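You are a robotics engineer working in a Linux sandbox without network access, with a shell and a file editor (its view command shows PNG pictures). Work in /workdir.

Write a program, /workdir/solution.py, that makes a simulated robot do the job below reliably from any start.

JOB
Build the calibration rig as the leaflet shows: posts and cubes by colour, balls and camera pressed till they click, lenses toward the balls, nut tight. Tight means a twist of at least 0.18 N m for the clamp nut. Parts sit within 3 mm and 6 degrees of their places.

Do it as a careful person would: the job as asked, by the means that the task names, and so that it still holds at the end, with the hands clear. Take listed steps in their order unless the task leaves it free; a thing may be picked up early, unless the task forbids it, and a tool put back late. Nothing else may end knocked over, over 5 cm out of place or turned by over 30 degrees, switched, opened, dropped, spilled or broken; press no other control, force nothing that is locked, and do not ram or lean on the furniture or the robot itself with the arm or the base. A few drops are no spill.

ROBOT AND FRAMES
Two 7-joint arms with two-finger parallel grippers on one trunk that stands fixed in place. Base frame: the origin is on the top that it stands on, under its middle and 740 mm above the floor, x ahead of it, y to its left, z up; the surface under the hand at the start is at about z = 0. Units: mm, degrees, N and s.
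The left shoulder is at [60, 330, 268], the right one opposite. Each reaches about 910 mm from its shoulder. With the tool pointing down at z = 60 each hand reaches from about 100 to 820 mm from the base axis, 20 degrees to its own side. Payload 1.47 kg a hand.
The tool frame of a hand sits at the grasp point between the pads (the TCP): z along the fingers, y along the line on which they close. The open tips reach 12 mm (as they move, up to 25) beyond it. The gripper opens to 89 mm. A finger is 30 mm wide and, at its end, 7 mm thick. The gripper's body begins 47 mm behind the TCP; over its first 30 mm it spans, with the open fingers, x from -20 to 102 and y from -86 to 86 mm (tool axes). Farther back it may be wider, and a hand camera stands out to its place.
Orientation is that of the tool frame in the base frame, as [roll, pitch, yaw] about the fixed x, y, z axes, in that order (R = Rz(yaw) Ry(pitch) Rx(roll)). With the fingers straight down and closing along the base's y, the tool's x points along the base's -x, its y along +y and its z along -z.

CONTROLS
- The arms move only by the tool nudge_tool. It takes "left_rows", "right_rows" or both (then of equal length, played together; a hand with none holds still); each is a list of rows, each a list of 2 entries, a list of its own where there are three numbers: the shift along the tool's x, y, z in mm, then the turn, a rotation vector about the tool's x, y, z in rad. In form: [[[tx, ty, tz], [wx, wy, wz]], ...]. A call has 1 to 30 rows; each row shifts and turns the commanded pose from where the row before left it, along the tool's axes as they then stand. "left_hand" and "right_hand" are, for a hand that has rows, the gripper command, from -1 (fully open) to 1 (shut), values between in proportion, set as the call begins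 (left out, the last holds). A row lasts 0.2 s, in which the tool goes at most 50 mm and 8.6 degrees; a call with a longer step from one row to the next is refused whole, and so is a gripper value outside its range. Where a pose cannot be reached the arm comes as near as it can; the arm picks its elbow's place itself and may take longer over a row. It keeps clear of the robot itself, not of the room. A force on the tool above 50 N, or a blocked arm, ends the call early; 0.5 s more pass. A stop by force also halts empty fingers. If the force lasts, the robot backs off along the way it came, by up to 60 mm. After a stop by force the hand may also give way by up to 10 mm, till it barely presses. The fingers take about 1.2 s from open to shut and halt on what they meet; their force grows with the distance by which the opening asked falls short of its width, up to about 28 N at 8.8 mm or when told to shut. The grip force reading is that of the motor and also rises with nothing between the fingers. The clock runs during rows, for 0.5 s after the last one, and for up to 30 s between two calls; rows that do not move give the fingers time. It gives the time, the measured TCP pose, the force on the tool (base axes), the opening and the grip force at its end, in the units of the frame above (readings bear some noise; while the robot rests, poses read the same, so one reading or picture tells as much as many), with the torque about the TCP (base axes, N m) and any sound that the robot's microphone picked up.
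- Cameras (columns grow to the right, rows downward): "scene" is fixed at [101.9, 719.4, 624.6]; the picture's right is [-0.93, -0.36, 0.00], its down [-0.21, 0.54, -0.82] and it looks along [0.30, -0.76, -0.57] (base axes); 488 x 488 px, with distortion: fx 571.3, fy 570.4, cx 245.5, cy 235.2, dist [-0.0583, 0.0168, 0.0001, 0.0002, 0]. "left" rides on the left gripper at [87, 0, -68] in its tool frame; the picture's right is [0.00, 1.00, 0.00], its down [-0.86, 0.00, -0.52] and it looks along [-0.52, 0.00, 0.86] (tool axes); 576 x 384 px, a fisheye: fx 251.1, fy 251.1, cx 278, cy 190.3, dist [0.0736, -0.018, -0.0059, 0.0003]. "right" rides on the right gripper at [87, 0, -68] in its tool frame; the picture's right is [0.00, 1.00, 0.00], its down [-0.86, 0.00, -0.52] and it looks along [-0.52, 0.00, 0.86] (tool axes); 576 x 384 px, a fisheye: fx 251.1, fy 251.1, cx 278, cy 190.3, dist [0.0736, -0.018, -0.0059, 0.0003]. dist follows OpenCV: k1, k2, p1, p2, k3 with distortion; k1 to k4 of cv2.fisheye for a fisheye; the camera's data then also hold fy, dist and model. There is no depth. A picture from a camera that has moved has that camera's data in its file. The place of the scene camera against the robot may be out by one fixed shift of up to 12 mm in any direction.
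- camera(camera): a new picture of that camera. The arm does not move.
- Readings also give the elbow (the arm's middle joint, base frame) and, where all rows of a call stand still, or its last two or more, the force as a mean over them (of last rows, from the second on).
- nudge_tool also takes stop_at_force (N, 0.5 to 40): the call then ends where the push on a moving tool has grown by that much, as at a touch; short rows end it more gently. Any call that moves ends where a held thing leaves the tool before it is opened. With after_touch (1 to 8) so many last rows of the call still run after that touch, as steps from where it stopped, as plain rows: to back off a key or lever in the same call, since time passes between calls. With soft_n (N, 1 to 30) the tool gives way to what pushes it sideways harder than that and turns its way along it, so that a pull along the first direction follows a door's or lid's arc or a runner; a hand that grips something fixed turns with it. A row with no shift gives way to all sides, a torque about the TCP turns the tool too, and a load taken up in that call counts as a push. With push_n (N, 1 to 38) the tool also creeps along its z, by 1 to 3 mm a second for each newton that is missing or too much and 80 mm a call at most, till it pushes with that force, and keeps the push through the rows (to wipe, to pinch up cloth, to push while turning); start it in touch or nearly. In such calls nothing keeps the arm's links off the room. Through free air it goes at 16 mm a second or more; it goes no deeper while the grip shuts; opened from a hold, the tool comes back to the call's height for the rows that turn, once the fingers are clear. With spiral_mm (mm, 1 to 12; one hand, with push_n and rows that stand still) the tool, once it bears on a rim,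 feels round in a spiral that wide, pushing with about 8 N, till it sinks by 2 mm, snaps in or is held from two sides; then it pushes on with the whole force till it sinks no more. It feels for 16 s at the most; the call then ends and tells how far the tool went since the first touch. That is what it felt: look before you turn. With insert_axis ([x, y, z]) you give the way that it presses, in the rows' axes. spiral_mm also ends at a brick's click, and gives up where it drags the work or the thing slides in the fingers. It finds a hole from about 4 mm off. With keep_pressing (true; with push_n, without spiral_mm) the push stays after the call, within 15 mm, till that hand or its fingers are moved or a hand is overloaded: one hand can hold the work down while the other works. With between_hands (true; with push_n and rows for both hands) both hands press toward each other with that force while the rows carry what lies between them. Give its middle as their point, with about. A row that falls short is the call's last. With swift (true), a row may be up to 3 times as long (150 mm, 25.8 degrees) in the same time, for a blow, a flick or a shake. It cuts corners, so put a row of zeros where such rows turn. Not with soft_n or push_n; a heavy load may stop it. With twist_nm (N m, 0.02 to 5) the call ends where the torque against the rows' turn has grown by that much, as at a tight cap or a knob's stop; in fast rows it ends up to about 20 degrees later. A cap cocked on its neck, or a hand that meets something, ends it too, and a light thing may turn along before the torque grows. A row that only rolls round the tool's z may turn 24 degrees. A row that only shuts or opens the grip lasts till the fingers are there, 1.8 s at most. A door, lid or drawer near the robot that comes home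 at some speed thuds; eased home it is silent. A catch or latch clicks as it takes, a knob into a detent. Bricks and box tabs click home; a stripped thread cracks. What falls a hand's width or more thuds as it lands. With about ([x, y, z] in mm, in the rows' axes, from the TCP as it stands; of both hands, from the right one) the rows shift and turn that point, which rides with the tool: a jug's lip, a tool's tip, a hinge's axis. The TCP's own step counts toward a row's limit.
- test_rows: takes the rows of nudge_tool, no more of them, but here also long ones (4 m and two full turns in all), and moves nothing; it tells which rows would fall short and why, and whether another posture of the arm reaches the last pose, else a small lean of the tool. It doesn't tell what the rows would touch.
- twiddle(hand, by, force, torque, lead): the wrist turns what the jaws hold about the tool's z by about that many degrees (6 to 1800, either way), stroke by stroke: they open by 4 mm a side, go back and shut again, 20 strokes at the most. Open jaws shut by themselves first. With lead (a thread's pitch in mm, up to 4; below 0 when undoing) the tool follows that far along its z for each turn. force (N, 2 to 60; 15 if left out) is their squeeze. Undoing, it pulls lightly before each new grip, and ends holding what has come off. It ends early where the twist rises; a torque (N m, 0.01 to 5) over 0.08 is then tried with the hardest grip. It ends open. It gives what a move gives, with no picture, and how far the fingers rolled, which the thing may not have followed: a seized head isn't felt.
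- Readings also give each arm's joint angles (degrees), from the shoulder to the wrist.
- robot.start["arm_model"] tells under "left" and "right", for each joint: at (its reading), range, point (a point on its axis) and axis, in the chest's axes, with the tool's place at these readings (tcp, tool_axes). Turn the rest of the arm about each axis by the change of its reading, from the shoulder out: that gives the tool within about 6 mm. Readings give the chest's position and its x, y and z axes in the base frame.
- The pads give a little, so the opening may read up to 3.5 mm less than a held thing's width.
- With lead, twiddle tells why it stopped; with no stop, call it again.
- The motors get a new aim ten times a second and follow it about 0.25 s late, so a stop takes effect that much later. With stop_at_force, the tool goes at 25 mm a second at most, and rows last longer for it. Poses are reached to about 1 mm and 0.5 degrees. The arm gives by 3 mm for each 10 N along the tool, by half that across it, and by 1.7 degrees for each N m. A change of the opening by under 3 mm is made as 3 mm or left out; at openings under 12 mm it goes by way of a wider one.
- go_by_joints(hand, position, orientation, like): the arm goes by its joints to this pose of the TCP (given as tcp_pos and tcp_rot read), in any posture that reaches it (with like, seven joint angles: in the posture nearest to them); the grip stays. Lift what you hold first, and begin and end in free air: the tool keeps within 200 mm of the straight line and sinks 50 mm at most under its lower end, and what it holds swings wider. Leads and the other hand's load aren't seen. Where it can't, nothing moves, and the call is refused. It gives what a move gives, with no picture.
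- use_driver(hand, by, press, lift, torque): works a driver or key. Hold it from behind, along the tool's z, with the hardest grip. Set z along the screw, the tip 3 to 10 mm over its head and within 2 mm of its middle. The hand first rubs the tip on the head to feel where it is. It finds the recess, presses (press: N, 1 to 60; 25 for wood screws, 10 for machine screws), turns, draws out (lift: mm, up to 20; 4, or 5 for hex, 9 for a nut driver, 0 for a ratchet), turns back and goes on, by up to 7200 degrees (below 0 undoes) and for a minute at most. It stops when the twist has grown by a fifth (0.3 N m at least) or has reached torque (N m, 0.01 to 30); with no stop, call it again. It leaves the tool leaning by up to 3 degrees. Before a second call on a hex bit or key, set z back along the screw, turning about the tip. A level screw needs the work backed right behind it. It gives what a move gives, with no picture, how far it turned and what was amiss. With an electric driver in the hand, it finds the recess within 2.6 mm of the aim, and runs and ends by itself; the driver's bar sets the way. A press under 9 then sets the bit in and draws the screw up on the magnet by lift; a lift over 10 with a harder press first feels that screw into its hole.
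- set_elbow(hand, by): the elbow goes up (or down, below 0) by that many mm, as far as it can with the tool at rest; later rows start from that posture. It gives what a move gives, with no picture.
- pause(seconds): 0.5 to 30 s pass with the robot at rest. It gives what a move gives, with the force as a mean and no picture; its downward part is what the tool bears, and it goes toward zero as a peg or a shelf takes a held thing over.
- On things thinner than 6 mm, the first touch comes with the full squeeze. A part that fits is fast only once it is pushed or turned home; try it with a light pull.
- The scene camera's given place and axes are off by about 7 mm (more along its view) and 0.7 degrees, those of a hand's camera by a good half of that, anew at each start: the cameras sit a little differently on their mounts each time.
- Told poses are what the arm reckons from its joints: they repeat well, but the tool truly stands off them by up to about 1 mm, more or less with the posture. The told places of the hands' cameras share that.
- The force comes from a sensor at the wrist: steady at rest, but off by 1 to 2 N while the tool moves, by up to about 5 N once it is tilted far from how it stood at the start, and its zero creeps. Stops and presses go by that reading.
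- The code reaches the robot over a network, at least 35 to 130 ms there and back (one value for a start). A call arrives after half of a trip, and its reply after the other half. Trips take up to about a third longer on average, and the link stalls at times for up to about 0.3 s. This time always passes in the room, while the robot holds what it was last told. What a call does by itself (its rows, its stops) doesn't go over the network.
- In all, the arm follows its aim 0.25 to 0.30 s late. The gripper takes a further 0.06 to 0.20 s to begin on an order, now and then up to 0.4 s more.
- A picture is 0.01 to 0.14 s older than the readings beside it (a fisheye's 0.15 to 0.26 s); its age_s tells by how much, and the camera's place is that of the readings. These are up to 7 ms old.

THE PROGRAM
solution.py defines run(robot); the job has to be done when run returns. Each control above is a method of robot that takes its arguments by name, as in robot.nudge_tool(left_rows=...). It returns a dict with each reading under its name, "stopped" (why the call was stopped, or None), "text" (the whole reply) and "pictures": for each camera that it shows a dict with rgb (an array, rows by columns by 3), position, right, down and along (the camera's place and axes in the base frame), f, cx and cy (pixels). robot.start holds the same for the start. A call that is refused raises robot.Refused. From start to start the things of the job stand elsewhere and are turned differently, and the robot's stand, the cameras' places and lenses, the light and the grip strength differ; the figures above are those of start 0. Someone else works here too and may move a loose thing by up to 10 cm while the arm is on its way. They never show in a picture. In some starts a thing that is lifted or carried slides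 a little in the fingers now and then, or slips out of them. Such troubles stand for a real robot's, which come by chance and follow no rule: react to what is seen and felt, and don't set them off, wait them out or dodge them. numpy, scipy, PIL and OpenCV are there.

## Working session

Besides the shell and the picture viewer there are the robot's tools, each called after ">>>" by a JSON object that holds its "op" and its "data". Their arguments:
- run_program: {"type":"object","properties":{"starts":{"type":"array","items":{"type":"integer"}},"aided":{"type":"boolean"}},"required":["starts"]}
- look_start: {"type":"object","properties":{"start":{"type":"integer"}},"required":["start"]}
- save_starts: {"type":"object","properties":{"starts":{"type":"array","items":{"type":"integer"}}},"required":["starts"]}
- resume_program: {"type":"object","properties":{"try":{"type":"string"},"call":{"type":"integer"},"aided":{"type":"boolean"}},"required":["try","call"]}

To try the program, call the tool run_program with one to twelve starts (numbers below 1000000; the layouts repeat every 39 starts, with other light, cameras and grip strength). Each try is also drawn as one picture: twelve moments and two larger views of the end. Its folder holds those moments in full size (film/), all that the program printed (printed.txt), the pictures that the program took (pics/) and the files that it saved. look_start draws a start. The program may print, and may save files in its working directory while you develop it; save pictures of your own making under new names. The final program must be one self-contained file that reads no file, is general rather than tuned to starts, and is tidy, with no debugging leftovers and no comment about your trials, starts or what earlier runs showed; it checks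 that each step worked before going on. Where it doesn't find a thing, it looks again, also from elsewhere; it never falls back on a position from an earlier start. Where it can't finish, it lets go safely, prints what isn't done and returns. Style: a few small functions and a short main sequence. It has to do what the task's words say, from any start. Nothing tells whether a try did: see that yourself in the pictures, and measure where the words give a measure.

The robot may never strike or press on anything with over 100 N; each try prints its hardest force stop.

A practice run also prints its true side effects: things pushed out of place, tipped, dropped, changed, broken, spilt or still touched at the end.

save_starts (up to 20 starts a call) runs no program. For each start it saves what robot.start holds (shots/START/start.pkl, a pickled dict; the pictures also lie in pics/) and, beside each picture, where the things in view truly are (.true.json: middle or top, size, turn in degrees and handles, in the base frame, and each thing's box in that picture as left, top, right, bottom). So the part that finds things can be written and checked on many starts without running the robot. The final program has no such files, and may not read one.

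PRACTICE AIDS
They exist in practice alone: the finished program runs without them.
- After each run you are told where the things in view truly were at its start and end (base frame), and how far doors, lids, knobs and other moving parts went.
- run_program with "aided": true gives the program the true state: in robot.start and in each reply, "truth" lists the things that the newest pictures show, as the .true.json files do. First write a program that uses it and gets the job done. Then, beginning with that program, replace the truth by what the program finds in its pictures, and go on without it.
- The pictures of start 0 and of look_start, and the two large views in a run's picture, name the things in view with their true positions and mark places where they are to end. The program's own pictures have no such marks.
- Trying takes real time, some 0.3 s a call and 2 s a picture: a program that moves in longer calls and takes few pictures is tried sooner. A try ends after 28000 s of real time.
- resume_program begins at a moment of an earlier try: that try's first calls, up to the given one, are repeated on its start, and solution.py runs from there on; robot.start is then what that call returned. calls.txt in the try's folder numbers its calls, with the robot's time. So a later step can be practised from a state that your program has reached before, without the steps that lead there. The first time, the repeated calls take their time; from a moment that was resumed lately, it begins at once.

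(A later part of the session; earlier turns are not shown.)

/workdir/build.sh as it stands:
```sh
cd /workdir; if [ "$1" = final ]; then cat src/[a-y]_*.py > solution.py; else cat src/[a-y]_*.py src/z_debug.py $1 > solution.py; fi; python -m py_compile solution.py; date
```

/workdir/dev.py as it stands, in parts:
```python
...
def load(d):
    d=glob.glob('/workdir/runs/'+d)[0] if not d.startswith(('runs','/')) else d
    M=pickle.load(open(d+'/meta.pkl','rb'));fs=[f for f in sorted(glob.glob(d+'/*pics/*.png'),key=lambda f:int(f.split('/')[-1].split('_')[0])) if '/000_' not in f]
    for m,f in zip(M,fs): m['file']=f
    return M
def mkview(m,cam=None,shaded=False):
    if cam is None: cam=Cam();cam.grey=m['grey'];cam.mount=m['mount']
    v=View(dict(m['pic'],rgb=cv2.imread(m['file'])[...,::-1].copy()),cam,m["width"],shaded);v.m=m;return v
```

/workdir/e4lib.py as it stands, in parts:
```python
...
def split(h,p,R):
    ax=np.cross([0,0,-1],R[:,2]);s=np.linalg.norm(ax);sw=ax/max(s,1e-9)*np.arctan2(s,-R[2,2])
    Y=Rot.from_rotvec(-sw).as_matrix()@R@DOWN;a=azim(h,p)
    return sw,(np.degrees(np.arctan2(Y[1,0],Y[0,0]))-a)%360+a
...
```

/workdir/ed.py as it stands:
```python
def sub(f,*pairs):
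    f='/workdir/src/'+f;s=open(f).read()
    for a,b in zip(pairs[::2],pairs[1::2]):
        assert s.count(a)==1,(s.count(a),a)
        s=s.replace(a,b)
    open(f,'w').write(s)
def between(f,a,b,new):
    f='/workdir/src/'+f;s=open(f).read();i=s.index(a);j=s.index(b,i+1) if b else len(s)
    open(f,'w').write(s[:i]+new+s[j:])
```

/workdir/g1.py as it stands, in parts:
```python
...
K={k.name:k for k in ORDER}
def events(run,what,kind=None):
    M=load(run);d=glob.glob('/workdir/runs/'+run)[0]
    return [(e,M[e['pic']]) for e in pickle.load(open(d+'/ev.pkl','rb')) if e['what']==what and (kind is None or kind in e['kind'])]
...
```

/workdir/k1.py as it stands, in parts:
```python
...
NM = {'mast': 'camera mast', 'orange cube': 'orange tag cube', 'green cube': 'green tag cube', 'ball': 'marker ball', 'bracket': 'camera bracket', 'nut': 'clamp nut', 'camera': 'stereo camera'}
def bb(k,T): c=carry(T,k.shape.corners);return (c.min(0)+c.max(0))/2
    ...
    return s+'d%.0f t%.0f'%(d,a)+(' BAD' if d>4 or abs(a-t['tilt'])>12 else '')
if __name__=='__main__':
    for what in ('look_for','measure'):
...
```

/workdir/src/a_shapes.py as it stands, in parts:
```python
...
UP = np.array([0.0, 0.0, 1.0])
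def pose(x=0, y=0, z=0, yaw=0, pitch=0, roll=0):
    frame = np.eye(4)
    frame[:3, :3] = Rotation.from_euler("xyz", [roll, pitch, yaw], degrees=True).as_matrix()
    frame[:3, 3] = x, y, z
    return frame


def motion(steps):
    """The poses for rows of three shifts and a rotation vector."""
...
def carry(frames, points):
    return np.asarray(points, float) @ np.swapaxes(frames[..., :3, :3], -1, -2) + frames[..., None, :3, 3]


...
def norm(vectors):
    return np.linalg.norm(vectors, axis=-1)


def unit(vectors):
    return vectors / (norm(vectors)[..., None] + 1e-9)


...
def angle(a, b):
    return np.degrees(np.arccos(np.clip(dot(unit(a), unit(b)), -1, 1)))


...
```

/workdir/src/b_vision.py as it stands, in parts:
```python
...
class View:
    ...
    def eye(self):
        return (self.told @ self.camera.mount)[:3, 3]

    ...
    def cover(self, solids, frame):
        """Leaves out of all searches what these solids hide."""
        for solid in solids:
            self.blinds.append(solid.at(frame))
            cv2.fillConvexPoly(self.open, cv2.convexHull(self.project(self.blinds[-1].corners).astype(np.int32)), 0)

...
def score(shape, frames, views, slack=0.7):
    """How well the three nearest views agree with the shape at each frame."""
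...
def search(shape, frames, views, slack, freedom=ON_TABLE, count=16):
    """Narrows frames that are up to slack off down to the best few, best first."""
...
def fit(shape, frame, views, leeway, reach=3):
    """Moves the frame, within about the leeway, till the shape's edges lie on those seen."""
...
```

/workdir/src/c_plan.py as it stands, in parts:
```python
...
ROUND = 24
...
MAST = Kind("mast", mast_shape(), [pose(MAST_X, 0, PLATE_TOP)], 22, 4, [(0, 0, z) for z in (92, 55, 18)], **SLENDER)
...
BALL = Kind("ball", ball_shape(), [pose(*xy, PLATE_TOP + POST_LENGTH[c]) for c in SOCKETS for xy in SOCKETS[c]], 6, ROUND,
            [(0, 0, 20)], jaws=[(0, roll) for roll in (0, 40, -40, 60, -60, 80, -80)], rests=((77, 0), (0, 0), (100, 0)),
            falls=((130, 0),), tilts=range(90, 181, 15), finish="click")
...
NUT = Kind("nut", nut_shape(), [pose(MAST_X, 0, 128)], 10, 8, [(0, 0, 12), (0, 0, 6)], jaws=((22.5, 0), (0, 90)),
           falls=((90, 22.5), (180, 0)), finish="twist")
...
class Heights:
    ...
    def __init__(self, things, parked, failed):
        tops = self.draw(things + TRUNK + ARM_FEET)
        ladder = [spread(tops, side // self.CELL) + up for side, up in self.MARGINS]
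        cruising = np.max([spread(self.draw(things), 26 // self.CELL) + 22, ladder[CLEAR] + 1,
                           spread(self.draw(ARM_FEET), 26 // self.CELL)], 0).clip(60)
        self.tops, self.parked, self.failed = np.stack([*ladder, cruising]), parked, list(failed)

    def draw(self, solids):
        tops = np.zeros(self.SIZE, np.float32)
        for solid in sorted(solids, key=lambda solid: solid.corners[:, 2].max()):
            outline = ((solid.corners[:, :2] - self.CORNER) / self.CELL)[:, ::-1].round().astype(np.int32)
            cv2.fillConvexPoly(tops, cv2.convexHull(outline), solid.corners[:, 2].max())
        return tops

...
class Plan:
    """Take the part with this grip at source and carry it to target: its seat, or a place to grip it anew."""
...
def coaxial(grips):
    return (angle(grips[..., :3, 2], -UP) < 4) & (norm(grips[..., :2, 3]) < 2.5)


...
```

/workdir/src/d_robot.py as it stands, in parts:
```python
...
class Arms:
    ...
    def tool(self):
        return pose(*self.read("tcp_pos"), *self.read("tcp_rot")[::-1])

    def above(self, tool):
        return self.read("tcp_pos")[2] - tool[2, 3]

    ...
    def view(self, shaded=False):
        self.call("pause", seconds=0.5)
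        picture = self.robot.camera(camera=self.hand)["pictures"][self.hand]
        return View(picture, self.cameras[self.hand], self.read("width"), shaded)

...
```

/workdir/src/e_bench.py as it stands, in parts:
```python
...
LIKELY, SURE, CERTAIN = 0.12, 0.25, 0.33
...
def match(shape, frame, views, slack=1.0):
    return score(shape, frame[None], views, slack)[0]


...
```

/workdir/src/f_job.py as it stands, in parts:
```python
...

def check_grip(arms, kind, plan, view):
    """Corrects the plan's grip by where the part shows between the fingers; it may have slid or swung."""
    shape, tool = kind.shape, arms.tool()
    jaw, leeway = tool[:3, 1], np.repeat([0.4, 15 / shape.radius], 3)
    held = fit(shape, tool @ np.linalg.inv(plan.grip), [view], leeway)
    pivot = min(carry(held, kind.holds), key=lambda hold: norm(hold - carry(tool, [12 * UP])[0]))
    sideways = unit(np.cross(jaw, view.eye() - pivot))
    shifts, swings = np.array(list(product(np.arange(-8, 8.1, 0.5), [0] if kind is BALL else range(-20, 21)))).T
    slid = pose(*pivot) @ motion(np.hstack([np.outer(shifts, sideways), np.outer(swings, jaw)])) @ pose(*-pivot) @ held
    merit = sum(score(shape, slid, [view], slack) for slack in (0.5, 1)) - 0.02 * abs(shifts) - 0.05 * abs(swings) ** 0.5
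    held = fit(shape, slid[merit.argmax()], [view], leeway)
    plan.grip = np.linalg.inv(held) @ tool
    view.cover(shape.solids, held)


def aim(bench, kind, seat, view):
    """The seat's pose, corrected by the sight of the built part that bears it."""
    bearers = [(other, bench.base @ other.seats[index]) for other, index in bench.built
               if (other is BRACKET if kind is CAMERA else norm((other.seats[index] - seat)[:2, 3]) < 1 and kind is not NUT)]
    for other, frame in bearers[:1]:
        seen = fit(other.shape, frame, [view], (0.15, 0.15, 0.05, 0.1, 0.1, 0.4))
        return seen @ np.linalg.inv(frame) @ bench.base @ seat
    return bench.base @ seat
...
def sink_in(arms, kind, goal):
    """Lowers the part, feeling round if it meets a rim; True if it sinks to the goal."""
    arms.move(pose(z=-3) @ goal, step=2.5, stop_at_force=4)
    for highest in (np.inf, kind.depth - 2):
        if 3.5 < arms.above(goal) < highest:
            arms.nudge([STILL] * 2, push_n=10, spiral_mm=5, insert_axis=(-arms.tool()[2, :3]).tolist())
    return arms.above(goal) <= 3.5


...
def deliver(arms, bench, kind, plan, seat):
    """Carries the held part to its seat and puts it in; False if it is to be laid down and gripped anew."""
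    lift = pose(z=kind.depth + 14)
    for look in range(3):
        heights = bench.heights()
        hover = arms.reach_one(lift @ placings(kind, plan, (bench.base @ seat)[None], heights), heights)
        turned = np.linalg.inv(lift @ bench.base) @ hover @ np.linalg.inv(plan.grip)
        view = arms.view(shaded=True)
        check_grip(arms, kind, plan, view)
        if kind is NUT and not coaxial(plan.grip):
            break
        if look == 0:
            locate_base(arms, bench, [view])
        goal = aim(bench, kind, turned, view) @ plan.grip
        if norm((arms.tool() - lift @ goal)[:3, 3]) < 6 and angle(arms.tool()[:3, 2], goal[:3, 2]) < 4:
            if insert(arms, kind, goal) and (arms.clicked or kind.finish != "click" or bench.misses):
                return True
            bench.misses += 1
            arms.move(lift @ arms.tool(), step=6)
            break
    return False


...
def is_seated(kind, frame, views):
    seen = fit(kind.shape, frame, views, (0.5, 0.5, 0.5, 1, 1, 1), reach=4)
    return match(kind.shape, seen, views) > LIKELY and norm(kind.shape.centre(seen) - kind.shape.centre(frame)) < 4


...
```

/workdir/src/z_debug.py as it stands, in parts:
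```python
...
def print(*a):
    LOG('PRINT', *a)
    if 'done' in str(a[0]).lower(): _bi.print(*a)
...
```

```bash
cd /workdir && cat > q9.py <<'E'
from k1 import *
ims=[]
for e,m in events('033_start35','grip','mast')+events('033_start35','seated','mast'):
    v=mkview(m);ims.append(draw(v,[(MAST.shape,e['frame'])],1.3)[:,130:600])
cv2.imwrite('tmp/a.png',np.hstack(ims))
E
python q9.py; grep -h SEATED runs/03[123]*/log.txt runs/02[89]*/log.txt | sed 's/truth.*//' | python -c "
import sys,re,collections,numpy as np
D=collections.defaultdict(list)
for l in sys.stdin:
    m=re.search(r'SEATED (.*) (True|False).* (\S+) deg (\S+)',l);D[m[1].split()[-1]].append((float(m[4]),float(m[3])))
for k,v in D.items(): print(k,len(v),sorted(v)[:12],'maxdeg',sorted(x[1] for x in v)[-4:])"; grep -h 'INSERT' runs/03[123]*/log.txt runs/02[89]*/log.txt | python -c "
import sys,re,collections
D=collections.defaultdict(list)
for l in sys.stdin:
    m=re.search(r'INSERT (.*) True.* dz (\S+)',l)
    if m: D[m[1].split()[-1]].append(float(m[2]))
for k,v in D.items(): print(k,len(v),sorted(v)[:8],sorted(v)[-5:])"
```

```text
mast 56 [(0.13, 3.4), (0.49, 1.0), (0.51, 1.1), (0.54, 0.7), (0.54, 1.4), (0.54, 1.5), (0.54, 1.7), (0.55, 0.6), (0.55, 0.9), (0.55, 1.1), (0.55, 1.5), (0.56, 0.6)] maxdeg [1.8, 1.8, 2.0, 3.4]
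cube 112 [(0.32, 1.4), (0.53, 0.2), (0.53, 0.3), (0.53, 0.5), (0.54, 0.3), (0.54, 0.3), (0.54, 0.3), (0.54, 0.5), (0.55, 0.1), (0.55, 0.4), (0.56, 0.4), (0.57, 0.1)] maxdeg [0.8, 0.9, 1.4, 1.8]
post 336 [(0.42, 0.9), (0.43, 0.7), (0.44, 0.1), (0.46, 0.7), (0.46, 0.8), (0.47, 0.3), (0.47, 0.5), (0.47, 0.6), (0.47, 0.8), (0.48, 0.3), (0.48, 0.3), (0.48, 0.5)] maxdeg [1.4, 1.5, 1.6, 1.8]
bracket 53 [(-0.49, 0.8), (-0.43, 0.4), (0.27, 2.3), (0.33, 2.1), (0.34, 2.0), (0.39, 0.6), (0.43, 0.4), (0.46, 0.3), (0.46, 0.6), (0.46, 1.8), (0.46, 2.2), (0.46, 3.7)] maxdeg [3.7, 3.7, 3.7, 3.8]
nut 51 [(0.37, 0.4), (0.38, 0.1), (0.41, 0.1), (0.43, 0.2), (0.44, 0.1), (0.44, 0.2), (0.44, 0.4), (0.44, 0.4), (0.45, 0.1), (0.45, 0.3), (0.45, 0.4), (0.46, 0.1)] maxdeg [0.4, 0.4, 0.4, 0.5]
mast 56 [-37.9, -1.4, -1.1, -1.1, -1.0, -0.9, -0.9, -0.8] [0.7, 0.9, 0.9, 1.5, 1.8]
cube 112 [-1.1, -0.5, -0.5, -0.4, -0.4, -0.4, -0.3, -0.3] [1.3, 1.4, 1.4, 3.0, 3.5]
post 336 [-2.9, -2.7, -2.6, -2.6, -2.5, -2.5, -2.4, -2.4] [1.0, 1.1, 1.4, 1.7, 1.7]
ball 335 [-13.1, -7.6, -6.5, -4.9, -4.3, -4.3, -4.1, -4.1] [1.0, 1.2, 1.3, 1.5, 1.6]
bracket 52 [-2.1, -0.9, -0.5, -0.4, -0.4, -0.3, -0.2, -0.2] [0.6, 0.6, 0.6, 0.7, 0.9]
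nut 51 [-1.4, -1.3, -0.8, -0.5, -0.5, -0.4, -0.4, -0.4] [3.1, 3.2, 3.9, 4.2, 4.4]
camera 55 [-5.9, -5.6, -5.4, -5.2, -4.1, -2.9, -2.4, -2.1] [0.1, 0.2, 0.3, 0.6, 1.0]
```

View /workdir/tmp/a.png

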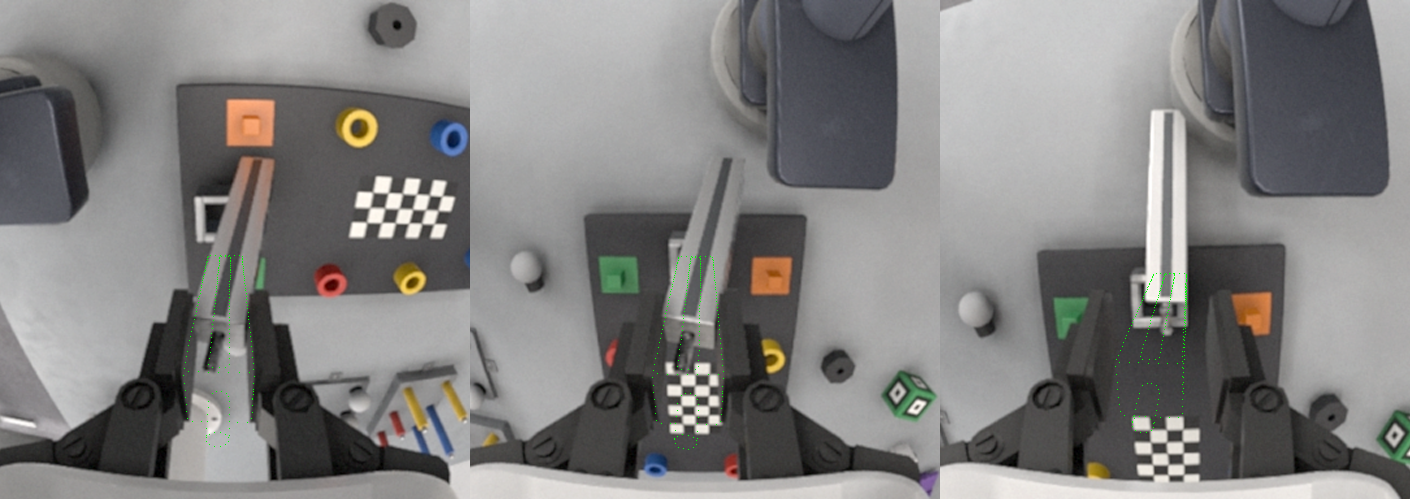

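```bash
cd /workdir && cat > q10.py <<'E'
import sys,re,collections,glob,numpy as np
D=collections.defaultdict(list)
for f in sorted(glob.glob('runs/02[5-9]*/log.txt')+glob.glob('runs/03*/log.txt')):
    L=[l for l in open(f) if re.search('GRIP|INSERT|FELT|PLAN',l)]
    for i,l in enumerate(L):
        m=re.search(r'GRIP (.*) foot \[(.*?)\] rot \[(.*?)\] (\S+)->(\S+)(?: truth-est \[(.*?)\])?',l)
        if m:
            e=np.linalg.norm(np.float64(m[6].split())) if m[6] else -1
            nx=[x for x in L[i+1:i+6] if 'INSERT' in x or 'PLAN' in x][:1]
            D[m[1].split()[-1]].append((float(m[5]),e,f[6:-8].replace('_start',':'),'ok' if nx and 'True' in nx[0] else 'NO'))
for k,v in D.items():
    print(k,len(v),'low:',' '.join('%.2f/%.0f/%s'%(a,b,d) for a,b,c,d in sorted(v)[:12]));print('    bad:',' '.join('%.2f/%.0f/%s/%s'%x for x in sorted(v) if x[1]>3.5 or x[3]=='NO'))
E
python q10.py
```

```text
mast 70 low: 0.17/-1/ok 0.18/-1/ok 0.53/16/NO 0.56/1/ok 0.57/1/ok 0.58/23/NO 0.61/0/ok 0.61/1/ok 0.61/1/ok 0.62/2/ok 0.63/1/ok 0.63/1/ok
    bad: 0.53/16/33:57/NO 0.58/23/29:61/NO 0.64/17/29:43/NO
cube 138 low: -0.17/-1/NO -0.13/-1/NO 0.35/1/ok 0.41/1/ok 0.42/1/ok 0.46/2/ok 0.47/1/ok 0.49/1/ok 0.50/0/ok 0.51/1/ok 0.51/1/ok 0.52/0/ok
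    bad: -0.17/-1/33:35/NO -0.13/-1/33:35/NO
post 410 low: 0.23/15/NO 0.26/2/ok 0.27/1/ok 0.27/1/ok 0.28/1/ok 0.28/2/ok 0.29/1/ok 0.29/3/ok 0.30/1/ok 0.30/1/ok 0.30/1/ok 0.30/1/ok
    bad: 0.23/15/33:23/NO 0.35/4/32:19/ok 0.36/11/33:23/NO 0.44/4/33:25/ok 0.47/4/25:21/ok 0.48/4/29:39/ok 0.51/12/33:23/NO
ball 432 low: 0.14/2/ok 0.16/-1/ok 0.17/2/ok 0.18/3/ok 0.20/0/ok 0.21/-1/ok 0.21/1/ok 0.21/1/ok 0.21/2/ok 0.22/0/ok 0.22/1/ok 0.22/2/ok
    bad: 0.27/2/33:62/NO 0.36/4/31:50/ok 0.39/4/31:50/ok 0.44/1/25:24/NO 0.45/1/25:24/NO 0.48/2/33:62/NO
bracket 83 low: 0.50/1/ok 0.50/3/ok 0.51/0/ok 0.51/1/ok 0.52/0/ok 0.53/1/ok 0.53/1/ok 0.54/1/ok 0.54/1/ok 0.57/2/ok 0.58/1/ok 0.59/0/ok
    bad: 0.67/1/25:26/NO 0.74/1/25:26/NO
nut 99 low: 0.40/-1/ok 0.44/-1/ok 0.46/-1/ok 0.47/-1/NO 0.47/-1/ok 0.48/-1/ok 0.48/-1/ok 0.48/-1/ok 0.49/-1/ok 0.49/-1/NO 0.49/-1/ok 0.50/-1/ok
    bad: 0.47/-1/28:32/NO 0.49/-1/28:32/NO 0.59/-1/25:21/NO 0.62/-1/25:21/NO
camera 95 low: 0.21/-1/ok 0.24/-1/ok 0.26/-1/ok 0.26/-1/ok 0.26/-1/ok 0.26/-1/ok 0.26/-1/ok 0.26/-1/ok 0.27/-1/ok 0.27/-1/ok 0.28/-1/ok 0.28/-1/ok
    bad: 0.28/-1/33:59/NO 0.29/-1/33:59/NO 0.35/-1/29:44/NO 0.43/-1/31:50/NO 0.45/-1/31:50/NO
```

```bash
cd /workdir && cat > q11.py <<'E'
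from k1 import *
import sys
np.set_printoptions(precision=0,suppress=True,linewidth=200)
def gcases():
  for d in sorted(glob.glob('runs/02[3-9]*')+glob.glob('runs/03*')):
    try: E=pickle.load(open(d+'/ev.pkl','rb'));M=load(d)
    except Exception: continue
    prev=None
    for e in E:
        if e['what']=='grip' and prev=='seen' and 'file' in M[e['pic']]:
            k=K[e['kind']];m=M[e['pic']];T=[t for t in m['truth'] or [] if t['name']==NM.get(k.name,k.name) and norm(t['centre']-bb(k,e['before']))<45]
            T.sort(key=lambda t:norm(t['centre']-bb(k,e['before'])))
            if T: yield d[6:].replace('_start',':'),k,e,m,T[0]
        if e['what'] in('seen','grip'): prev=e['what']
if __name__=='__main__':
  n=0
  for name,k,e,m,t in gcases():
    n+=1;dv=t['centre']-bb(k,e['before'])
    if norm(dv)>6 or t['tilt']>11: print(name,k.name.split()[-1],'tool',(m['tool'][:3,:3].T@dv).astype(int),'dz%.0f t%d'%(dv[2],t['tilt']),'err%.0f t%.0f'%(norm(t['centre']-bb(k,e['frame'])),angle(e['frame'][:3,2],UP)),end=' | ')
  print(n)
E
python q11.py | sed 's/  */ /g; s/\[ /[/g'
```

```text
23:12 ball tool [2 -1 1] dz1 t26 err3 t0 | 23:9 mast tool [0 0 24] dz-25 t2 err30 t1 | 28:26 ball tool [0 -1 0] dz0 t14 err2 t0 | 29:41 ball tool [0 0 0] dz1 t21 err1 t0 | 29:43 mast tool [0 0 14] dz-15 t0 err17 t3 | 29:61 mast tool [2 0 22] dz-23 t1 err23 t1 | 32:21 ball tool [6 0 3] dz-4 t75 err3 t0 | 33:23 post tool [0 0 19] dz-19 t2 err15 t5 | 33:35 mast tool [10 7 28] dz-29 t20 err38 t15 | 33:35 cube tool [7 0 24] dz-25 t1 err26 t2 | 33:57 mast tool [0 0 15] dz-15 t0 err16 t0 | 1116
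```

```bash
cd /workdir && nproc && cat > q12.py <<'E'
from q11 import *
from multiprocessing import Pool
def new(kind,tool,before,view):
    shape=kind.shape
    jaw, leeway = tool[:3, 1], np.repeat([0.4, 15 / shape.radius], 3)
    held = fit(shape, before, [view], leeway)
    pivot = min(carry(held, kind.holds), key=lambda hold: norm(hold - carry(tool, [12 * UP])[0]))
    sideways = unit(np.cross(jaw, view.eye() - pivot))
    out=[]
    for sags in ([0],range(8,31,4)):
        shifts, swings, sag = np.array(list(product(np.arange(-8, 8.1, 0.5), [0] if kind is BALL else range(-20, 21),sags))).T
        slid = pose(*pivot) @ motion(np.hstack([np.outer(shifts, sideways)-np.outer(sag,UP), np.outer(swings, jaw)])) @ pose(*-pivot) @ held
        merit = sum(score(shape, slid, [view], slack) for slack in (0.5, 1)) - 0.02 * abs(shifts) - 0.05 * abs(swings) ** 0.5
        f=fit(shape, slid[merit.argmax()], [view], leeway)
        out.append((merit.max(),f,sum(match(shape,f,[view],s) for s in (.5,1)),sag[merit.argmax()]))
    return out
C=list(gcases())
def one(i):
    name,k,e,m,t=C[i];v=mkview(m,shaded=True)
    return [name,k.name.split()[-1],(t['centre']-bb(k,e['before']))[2]]+[(a,norm(t['centre']-bb(k,f)),s,sg) for a,f,s,sg in new(k,m['tool'],e['before'],v)]
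if __name__=='__main__':
    sel=[i for i,c in enumerate(C) if i%2==0 or norm(c[4]['centre']-bb(c[1],c[2]['before']))>5]
    R=Pool(4).map(one,sel,8);pickle.dump(R,open('tmp/r.pkl','wb'))
    for r in R:
        if r[4][0]>r[3][0]-0.0 or r[2]<-6: print(r[0],r[1],'%.0f'%r[2],'%.2f e%.0f %.2f'%r[3][:3],'>','%.2f e%.0f %.2f s%d'%r[4],end=' | ')
E
time OMP_NUM_THREADS=1 python q12.py
```

```text
2
23:11 post 3 0.97 e1 1.02 > 1.01 e22 1.07 s20 | 23:11 ball 1 0.72 e1 0.70 > 0.82 e8 0.81 s8 | 23:14 ball 1 0.68 e1 0.62 > 0.79 e9 0.74 s8 | 23:16 post 0 0.96 e1 0.96 > 0.97 e12 0.90 s12 | 23:7 post 2 0.94 e1 0.91 > 0.95 e17 0.91 s16 | 23:9 mast -25 1.07 e30 1.18 > 1.15 e2 1.28 s28 | 25:21 post -0 0.96 e1 0.99 > 1.02 e11 1.03 s12 | 25:23 post 0 0.81 e2 0.86 > 0.85 e7 1.01 s8 | 25:25 post 0 0.77 e1 0.77 > 0.83 e13 0.80 s12 | 25:25 ball 1 0.88 e1 0.88 > 0.91 e9 0.82 s8 | 25:30 post 1 0.90 e2 1.03 > 0.91 e17 1.01 s16 | 28:24 post 1 0.76 e2 0.79 > 0.78 e13 0.82 s12 | 28:30 post 1 0.94 e2 0.99 > 1.04 e17 1.00 s16 | 28:33 post 0 0.89 e1 0.92 > 0.90 e4 1.05 s8 | 29:39 post 2 0.90 e3 0.99 > 0.91 e10 0.91 s8 | 29:39 ball -0 0.92 e2 0.97 > 0.92 e8 0.92 s8 | 29:42 post 1 1.04 e1 0.99 > 1.05 e10 1.08 s8 | 29:43 mast -15 1.05 e17 1.21 > 1.25 e1 1.26 s16 | 29:45 post 1 0.67 e1 0.68 > 0.68 e6 0.68 s8 | 29:61 mast -23 1.10 e23 1.12 > 1.17 e1 1.28 s24 | 31:53 post 2 0.97 e2 0.99 > 1.04 e10 1.14 s8 | 31:53 post 2 0.82 e1 0.83 > 0.82 e28 0.99 s28 | 31:56 post 0 0.66 e1 0.64 > 0.66 e12 0.75 s12 | 31:61 post 1 0.91 e1 0.97 > 0.93 e13 0.95 s12 | 32:14 post 2 0.52 e2 0.59 > 0.69 e26 0.74 s24 | 32:19 post -1 0.57 e4 0.80 > 0.76 e6 0.84 s8 | 32:21 post -0 0.96 e2 1.02 > 0.99 e11 1.03 s12 | 32:21 ball -4 0.31 e3 0.44 > 0.40 e8 0.45 s8 | 32:24 post 1 0.86 e1 0.86 > 0.86 e9 0.85 s8 | 32:24 ball 0 0.65 e1 0.70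 > 0.77 e28 0.73 s28 | 32:61 post 1 0.97 e1 0.96 > 0.98 e9 1.03 s8 | 33:23 post 1 0.86 e1 0.88 > 0.89 e24 0.86 s24 | 33:23 post -19 0.17 e15 0.49 > 0.90 e4 0.88 s24 | 33:28 post 0 0.68 e2 0.64 > 0.70 e24 0.65 s24 | 33:29 post 0 0.99 e1 1.00 > 1.06 e8 0.98 s8 | 33:29 post -0 0.78 e1 0.82 > 0.83 e24 0.89 s24 | 33:35 mast -29 0.26 e38 0.38 > 0.17 e37 0.46 s8 | 33:35 cube -25 -0.27 e26 -0.29 > 0.88 e1 1.01 s28 | 33:35 ball 1 0.85 e2 0.88 > 0.90 e10 0.83 s8 | 33:51 post 1 0.95 e1 0.96 > 1.03 e23 1.07 s24 | 33:51 ball -0 0.93 e0 0.94 > 0.99 e8 0.94 s8 | 33:57 mast -15 1.05 e16 1.05 > 1.30 e1 1.29 s16 | 33:57 post 1 0.97 e2 0.99 > 1.09 e25 1.09 s24 | 33:57 post 1 0.69 e2 0.72 > 0.75 e21 0.70 s20 | 33:57 ball 1 0.62 e1 0.61 > 0.79 e6 0.85 s8 | 33:63 post -1 0.94 e2 1.02 > 0.94 e16 0.99 s16 | 33:63 post 0 0.91 e1 0.95 > 0.91 e5 1.01 s8 | 
real	1m31.397s
user	2m56.547s
sys	0m1.968s
```

```bash
cd /workdir && for r in 033_start59 033_start35 032_start13; do grep -B12 'fell short of' runs/$r/log.txt | grep -v 'raise_elbow\|PIC' | sed 's/  */ /g; s/<move_part.*build_step//; s/<put_in[a-z_<]*//' | grep -B2 -A0 'settle' | cut -c6-230; echo; done; grep -B30 'fell short of' runs/033_start59/log.txt | grep 'settle' | sed 's/  */ /g; s/<deliver[a-z_<]*//' | cut -c6-330;  grep -B30 'fell short of' runs/033_start35/log.txt | grep 'settle' | sed 's/  */ /g; s/<deliver[a-z_<]*//' | cut -c6-330
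```

```text
GRIP camera foot [-0.1 -0.1 -0. ] rot [-0.2 0.1 -0.2] 0.26->0.28 
AIM [-0.1 -0.2 0. ] [-0.3 -0. -0. ]
#953 move<settle<insert l t1775 [337.1, 133.3, 177.2] [-179.6, -0.7, -89.7] F [-0.2, -2.0, 3.9] w 46.4 J [34, -22, 1, 148, 1, 54, -55] 
#954 move<settle<insert l t1776 [336.4, 132.8, 176.3] [-179.5, -0.8, -89.7] F [-0.4, -2.3, 8.5] w 46.4 J [34, -22, 2, 148, 1, 54, -55] 
#955 move<settle<insert l t1777 [336.7, 134.1, 176.6] [-179.7, -1.0, -89.1] F [-0.7, -3.8, 12.3] w 46.4 J [34, -23, 1, 148, 1, 54, -55] 

#222 move<settle<insert l t383 [151.6, -117.4, 69.0] [179.8, 18.2, -0.5] F [-1.0, 8.7, 13.2] w 34.0 J [49, 17, 24, 126, 15, 45, 60] 
#223 move<settle<insert l t384 [151.8, -117.7, 68.7] [-179.5, 18.5, -0.2] F [-2.3, 17.8, 28.5] w 34.0 J [49, 18, 24, 125, 15, 46, 61] 
#224 move<settle<insert l t385 [152.0, -117.7, 65.5] [-179.9, 18.9, -0.4] F [-1.3, 22.3, 36.4] w 34.0 J [48, 18, 24, 125, 15, 45, 60] 

#721 move<pick<move_part l t1262 [420.7, -312.1, 67.0] [179.7, -26.6, -53.0] F [0.0, -0.2, -0.3] w 40.0 J [64, 48, -4, 84, -2, 22, 11] 
#722 move<pick<move_part l t1265 [421.2, -312.7, 34.0] [179.9, -27.3, -53.1] F [-0.1, 0.0, -0.4] w 40.0 J [64, 52, -4, 84, -3, 18, 12] 
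#723 move<settle<pick l t1266 [421.3, -313.0, 33.0] [-179.8, -26.8, -53.3] F [-0.1, -0.1, -0.2] w 40.0 J [64, 52, -4, 83, -3, 18, 12] 
#724 move<settle<pick l t1266 [421.2, -313.0, 33.1] [-179.8, -26.8, -53.2] F [0.0, -0.1, -0.2] w 40.0 J [64, 52, -4, 83, -3, 18, 12] 
#725 move<settle<pick l t1267 [420.0, -311.2, 31.3] [179.9, -27.2, -53.1] F [-0.1, -0.2, -0.3] w 40.0 J [64, 52, -4, 84, -3, 17, 12] 

#939 move<settle<pick l t1758 [386.6, 342.9, 30.8] [-179.9, 0.4, 8.4] F [-0.2, -0.9, -0.2] w 61.3 J [3, -1, -5, 158, 0, 24, 6] 
#940 move<settle<pick l t1759 [386.6, 342.9, 30.8] [-179.9, -0.1, 8.4] F [0.1, -1.1, -0.2] w 61.3 J [3, -2, -5, 158, -1, 23, 7] 
#941 move<settle<pick l t1760 [385.4, 343.7, 30.8] [-179.9, -0.1, 8.4] F [0.3, -0.8, -0.3] w 61.3 J [3, -2, -5, 159, -1, 23, 6] 
#953 move<settle<insert l t1775 [337.1, 133.3, 177.2] [-179.6, -0.7, -89.7] F [-0.2, -2.0, 3.9] w 46.4 J [34, -22, 1, 148, 1, 54, -55] 
#954 move<settle<insert l t1776 [336.4, 132.8, 176.3] [-179.5, -0.8, -89.7] F [-0.4, -2.3, 8.5] w 46.4 J [34, -22, 2, 148, 1, 54, -55] 
#955 move<settle<insert l t1777 [336.7, 134.1, 176.6] [-179.7, -1.0, -89.1] F [-0.7, -3.8, 12.3] w 46.4 J [34, -23, 1, 148, 1, 54, -55] 
#206 move<settle<pick l t355 [274.7, 141.2, 31.9] [179.9, 19.8, -113.9] F [-0.2, -0.1, 0.4] w 50.0 J [38, -3, 12, 158, -29, 38, -39] 
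#222 move<settle<insert l t383 [151.6, -117.4, 69.0] [179.8, 18.2, -0.5] F [-1.0, 8.7, 13.2] w 34.0 J [49, 17, 24, 126, 15, 45, 60] 
#223 move<settle<insert l t384 [151.8, -117.7, 68.7] [-179.5, 18.5, -0.2] F [-2.3, 17.8, 28.5] w 34.0 J [49, 18, 24, 125, 15, 46, 61] 
#224 move<settle<insert l t385 [152.0, -117.7, 65.5] [-179.9, 18.9, -0.4] F [-1.3, 22.3, 36.4] w 34.0 J [48, 18, 24, 125, 15, 45, 60] 
```

```bash
cd /workdir && python - <<'E'
from ed import *
between('f_job.py','def check_grip','def aim','''def check_grip(arms, kind, plan, view):
    """Corrects the plan's grip by where the part shows between the fingers, where it may have shifted, swung or sagged.

    Returns how well it matches there.
    """
    shape, tool = kind.shape, arms.tool()
    jaw, leeway = tool[:3, 1], np.repeat([0.4, 15 / shape.radius], 3)
    held = fit(shape, tool @ np.linalg.inv(plan.grip), [view], leeway)
    pivot = min(carry(held, kind.holds), key=lambda hold: norm(hold - carry(tool, [12 * UP])[0]))
    sideways = unit(np.cross(jaw, view.eye() - pivot))
    slips = ([0], [0]) if kind is BALL else (range(-20, 21), [0, *range(8, 30, 4)])
    shifts, swings, sags = np.array(list(product(np.arange(-8, 8.1, 0.5), *slips))).T
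    steps = np.hstack([np.outer(shifts, sideways) - np.outer(sags, UP), np.outer(swings, jaw)])
    slid = pose(*pivot) @ motion(steps) @ pose(*-pivot) @ held
    doubt = 0.02 * abs(shifts) + 0.05 * abs(swings) ** 0.5 + (0.3 if kind.symmetry == ROUND else 0.04) * (sags > 0)
    held = fit(shape, slid[np.argmax(sum(score(shape, slid, [view], slack) for slack in (0.5, 1)) - doubt)], [view], leeway)
    plan.grip, agreement = np.linalg.inv(held) @ tool, match(shape, held, [view], 0.5)
    view.cover(shape.solids, held)
    return agreement


''')
sub('f_job.py','''    lift = pose(z=kind.depth + 14)
''','''    lift = pose(z=kind.depth + 30)
''','''        check_grip(arms, kind, plan, view)
        if kind is NUT and not coaxial(plan.grip):
            break
''','''        askew = check_grip(arms, kind, plan, view) < 0.2 and kind is not BALL and not bench.misses
        if askew or kind is NUT and not coaxial(plan.grip):
            bench.misses += askew
            break
''','''    return arms.above(goal) <= 3.5
''','''    return -6 < arms.above(goal) <= 3.5
''','''match(kind.shape, seen, views) > LIKELY and''','''match(kind.shape, seen, views) > SURE and''')
sub('c_plan.py','26 // self.CELL) + 22,','26 // self.CELL) + 30,')
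E
sh build.sh; cat > q13.py <<'E'
from k1 import *
from multiprocessing import Pool
C=[]
for d in sorted(glob.glob('runs/02[3-9]*')+glob.glob('runs/03*')):
    try: E=pickle.load(open(d+'/ev.pkl','rb'));M=load(d)
    except Exception: continue
    prev=None
    for e in E:
        if e['what']=='grip' and prev=='seen' and 'file' in M[e['pic']] and e['kind'].split()[-1] not in('ball','post'): C.append((d[6:].replace('_start',':'),e,M[e['pic']]))
        if e['what'] in('seen','grip'): prev=e['what']
class AR:
    def tool(s): return s.T
def one(i):
    n,e,m=C[i];k=K[e['kind']];a=AR();a.T=m['tool'];p=Plan('r',np.linalg.inv(e['before'])@a.T,0,None,None,True,0)
    s=check_grip(a,k,p,mkview(m,shaded=True));return n,k.name,(a.T@np.linalg.inv(p.grip)-e['before'])[2,3],s
if __name__=='__main__':
    R=Pool(2).map(one,range(len(C)),8);print(len(R),' | '.join('%s %s %.0f %.2f'%r for r in R if r[2]<-4 or r[3]<.3))
E
time OMP_NUM_THREADS=1 python q13.py
```

```text
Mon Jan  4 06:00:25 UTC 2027
446 23:9 mast -27 0.67 | 24:16 nut -34 0.23 | 24:16 camera -16 0.16 | 29:43 mast -16 0.65 | 29:44 camera -12 0.45 | 29:61 mast -23 0.64 | 33:35 mast 4 0.18 | 33:35 green cube -26 0.52 | 33:57 mast -16 0.67 | 33:59 camera -16 0.50
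real	1m25.259s
user	2m45.772s
sys	0m0.888s
```

```bash
cd /workdir && for r in 033_start25 033_start60; do sed -n '/INSTALL ball 5/,/INSTALL bracket/p' runs/$r/log.txt | grep -E 'SEEN|PRINT|PLAN|FIND' | sed 's/  */ /g' | cut -c1-170; grep -m1 'FIND ball' runs/$r/log.txt | sed 's/  */ /g' | cut -c1-250; done; sed -n '/INSTALL nut/,/INSTALL camera/p' runs/033_start60/log.txt | grep -E 'SEEN|PRINT|PLAN|FIND|set_opening<pick' | sed 's/  */ /g' | cut -c1-170
```

```text
1877 SEEN ball [576.4 -37.6 19.1] [ 40.5 -77.4 -0. ] 0.18 
1899 PLAN SHOVE (inf, None) False
1899 PRINT ball: no grip reaches it
1979 PRINT ball: it isn't where it was seen
2022 FIND ball 5188 ['[557 -54 7] 0.19', '[563 41 29] 0.13', '[ 453 -151 7] 0.08', '[ 385 -150 7] 0.09', '[452 -32 20] 0.05', '[ 453 -103 9] 0.03']
2237 FIND ball 44442 ['[272 -90 25] 0.56', '[323 182 12] 0.22', '[554 -54 15] 0.26', '[373 192 14] 0.20', '[351 353 10] 0.20', '[355 178 13] 0.17', '[359 212 12] 0.17', '
2293 SEEN ball [272. -90.2 3.7] [-138.2 0. 0. ] 0.42 truth-est [ 0. 0.2 -0.7] yaw -90.0 tilt 0
2345 SEEN ball [272.1 -89.6 2.7] [134.6 0. 0. ] 0.40 truth-est [-0.1 -0.4 0.3] yaw -90.0 tilt 0
2346 PLAN ball left seated cost 0.2 w 24.1 tilts 0 0 hold [ 0. -0. 11.9]
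 366 FIND ball 41691 ['[114 41 10] 0.55', '[113 -58 12] 0.53', '[ 314 -228 13] 0.49', '[324 -10 12] 0.39', '[328 -91 22] 0.29', '[553 -48 24] 0.27', '[536 465 10] 0.22', '[578 344 13] 0.16', '[300 -33 13] 0.11']
1639 SEEN ball [ 607.3 -205.8 17.4] [-72. -76.8 -0. ] 0.22 
1672 PLAN SHOVE (inf, None) False
1672 PRINT ball: no grip reaches it
1766 PRINT ball: it isn't where it was seen
1809 FIND ball 5073 ['[ 601 -166 28] 0.17', '[ 601 -210 14] 0.17', '[421 -80 100] 0.09', '[ 455 -174 11] 0.08']
2008 FIND ball 45816 ['[ 327 -240 24] 0.57', '[396 227 12] 0.25', '[603 202 10] 0.26', '[456 215 9] 0.23', '[ 592 -195 9] 0.24', '[386 21 11] 0.19', '[377 -39 9] 0.17', '
2066 SEEN ball [ 327.8 -239.9 3. ] [-122. 0. 0.] 0.51 truth-est [ 0.1 -0.1 0. ] yaw -90.0 tilt 0
2108 SEEN ball [ 327.8 -239.7 3. ] [-66.5 0. 0. ] 0.52 truth-est [ 0.1 -0.3 -0.1] yaw -90.0 tilt 0
2109 PLAN ball right seated cost 0.4 w 24.1 tilts 0 0 hold [ 0. -0. 11.9]
 378 FIND ball 42886 ['[ 348 -155 11] 0.57', '[ 270 -293 21] 0.51', '[241 -82 12] 0.47', '[ 135 -171 12] 0.49', '[ 327 -291 21] 0.41', '[ 592 -192 10] 0.24', '[603 197 13] 0.21', '[ 331 -189 18] 0.11', '[339 302 22] 0.11']
2229 SEEN nut [397.1 230.4 0.1] [36.7 0. -0. ] 0.70 
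2229 PLAN nut left seated cost 1.7 w 26.8 tilts 0 0 hold [ 0. 0. 18.8]
2231 #1047 set_opening<pick<move_part l t1867 [413.3, 239.2, 85.7] [-179.7, 0.0, -150.1] F [0.0, -1.1, 1.1] w 43.2 J [16, -5, -2, 150, 0, 36, -136] 
2243 #1058 set_opening<pick<move_part l t1880 [396.9, 230.6, 30.8] [179.8, -0.1, -30.9] F [-0.2, -1.0, 0.9] w 0.0 J [7, 2, 9, 154, 0, 24, -14] 
2244 PRINT nut: the fingers closed on nothing
2275 FIND nut 7337 ['[438 286 8] 0.61', '[430 31 26] 0.23', '[461 219 10] 0.19', '[427 7 17] 0.20', '[381 16 25] 0.16', '[395 141 8] 0.14', '[441 37 10] 0.14', '[433 138 
2315 SEEN nut [437.9 285.9 0.1] [35.8 -0. 0. ] 0.63 
2348 SEEN nut [437.9 285.9 0.1] [35.5 -0. 0. ] 0.67 
2349 PLAN nut left seated cost 1.7 w 26.8 tilts 0 0 hold [ 0. 0. 18.8]
2352 #1119 set_opening<pick<move_part l t1995 [435.7, 283.2, 88.6] [179.8, 15.8, -134.9] F [-0.2, -1.0, 1.2] w 42.5 J [24, -7, -14, 153, -32, 29, -97] 
2364 #1130 set_opening<pick<move_part l t2010 [437.6, 286.2, 30.4] [179.8, 0.4, -31.8] F [-0.1, -1.5, 1.2] w 26.9 J [19, 7, -12, 147, 3, 26, -28] 
```

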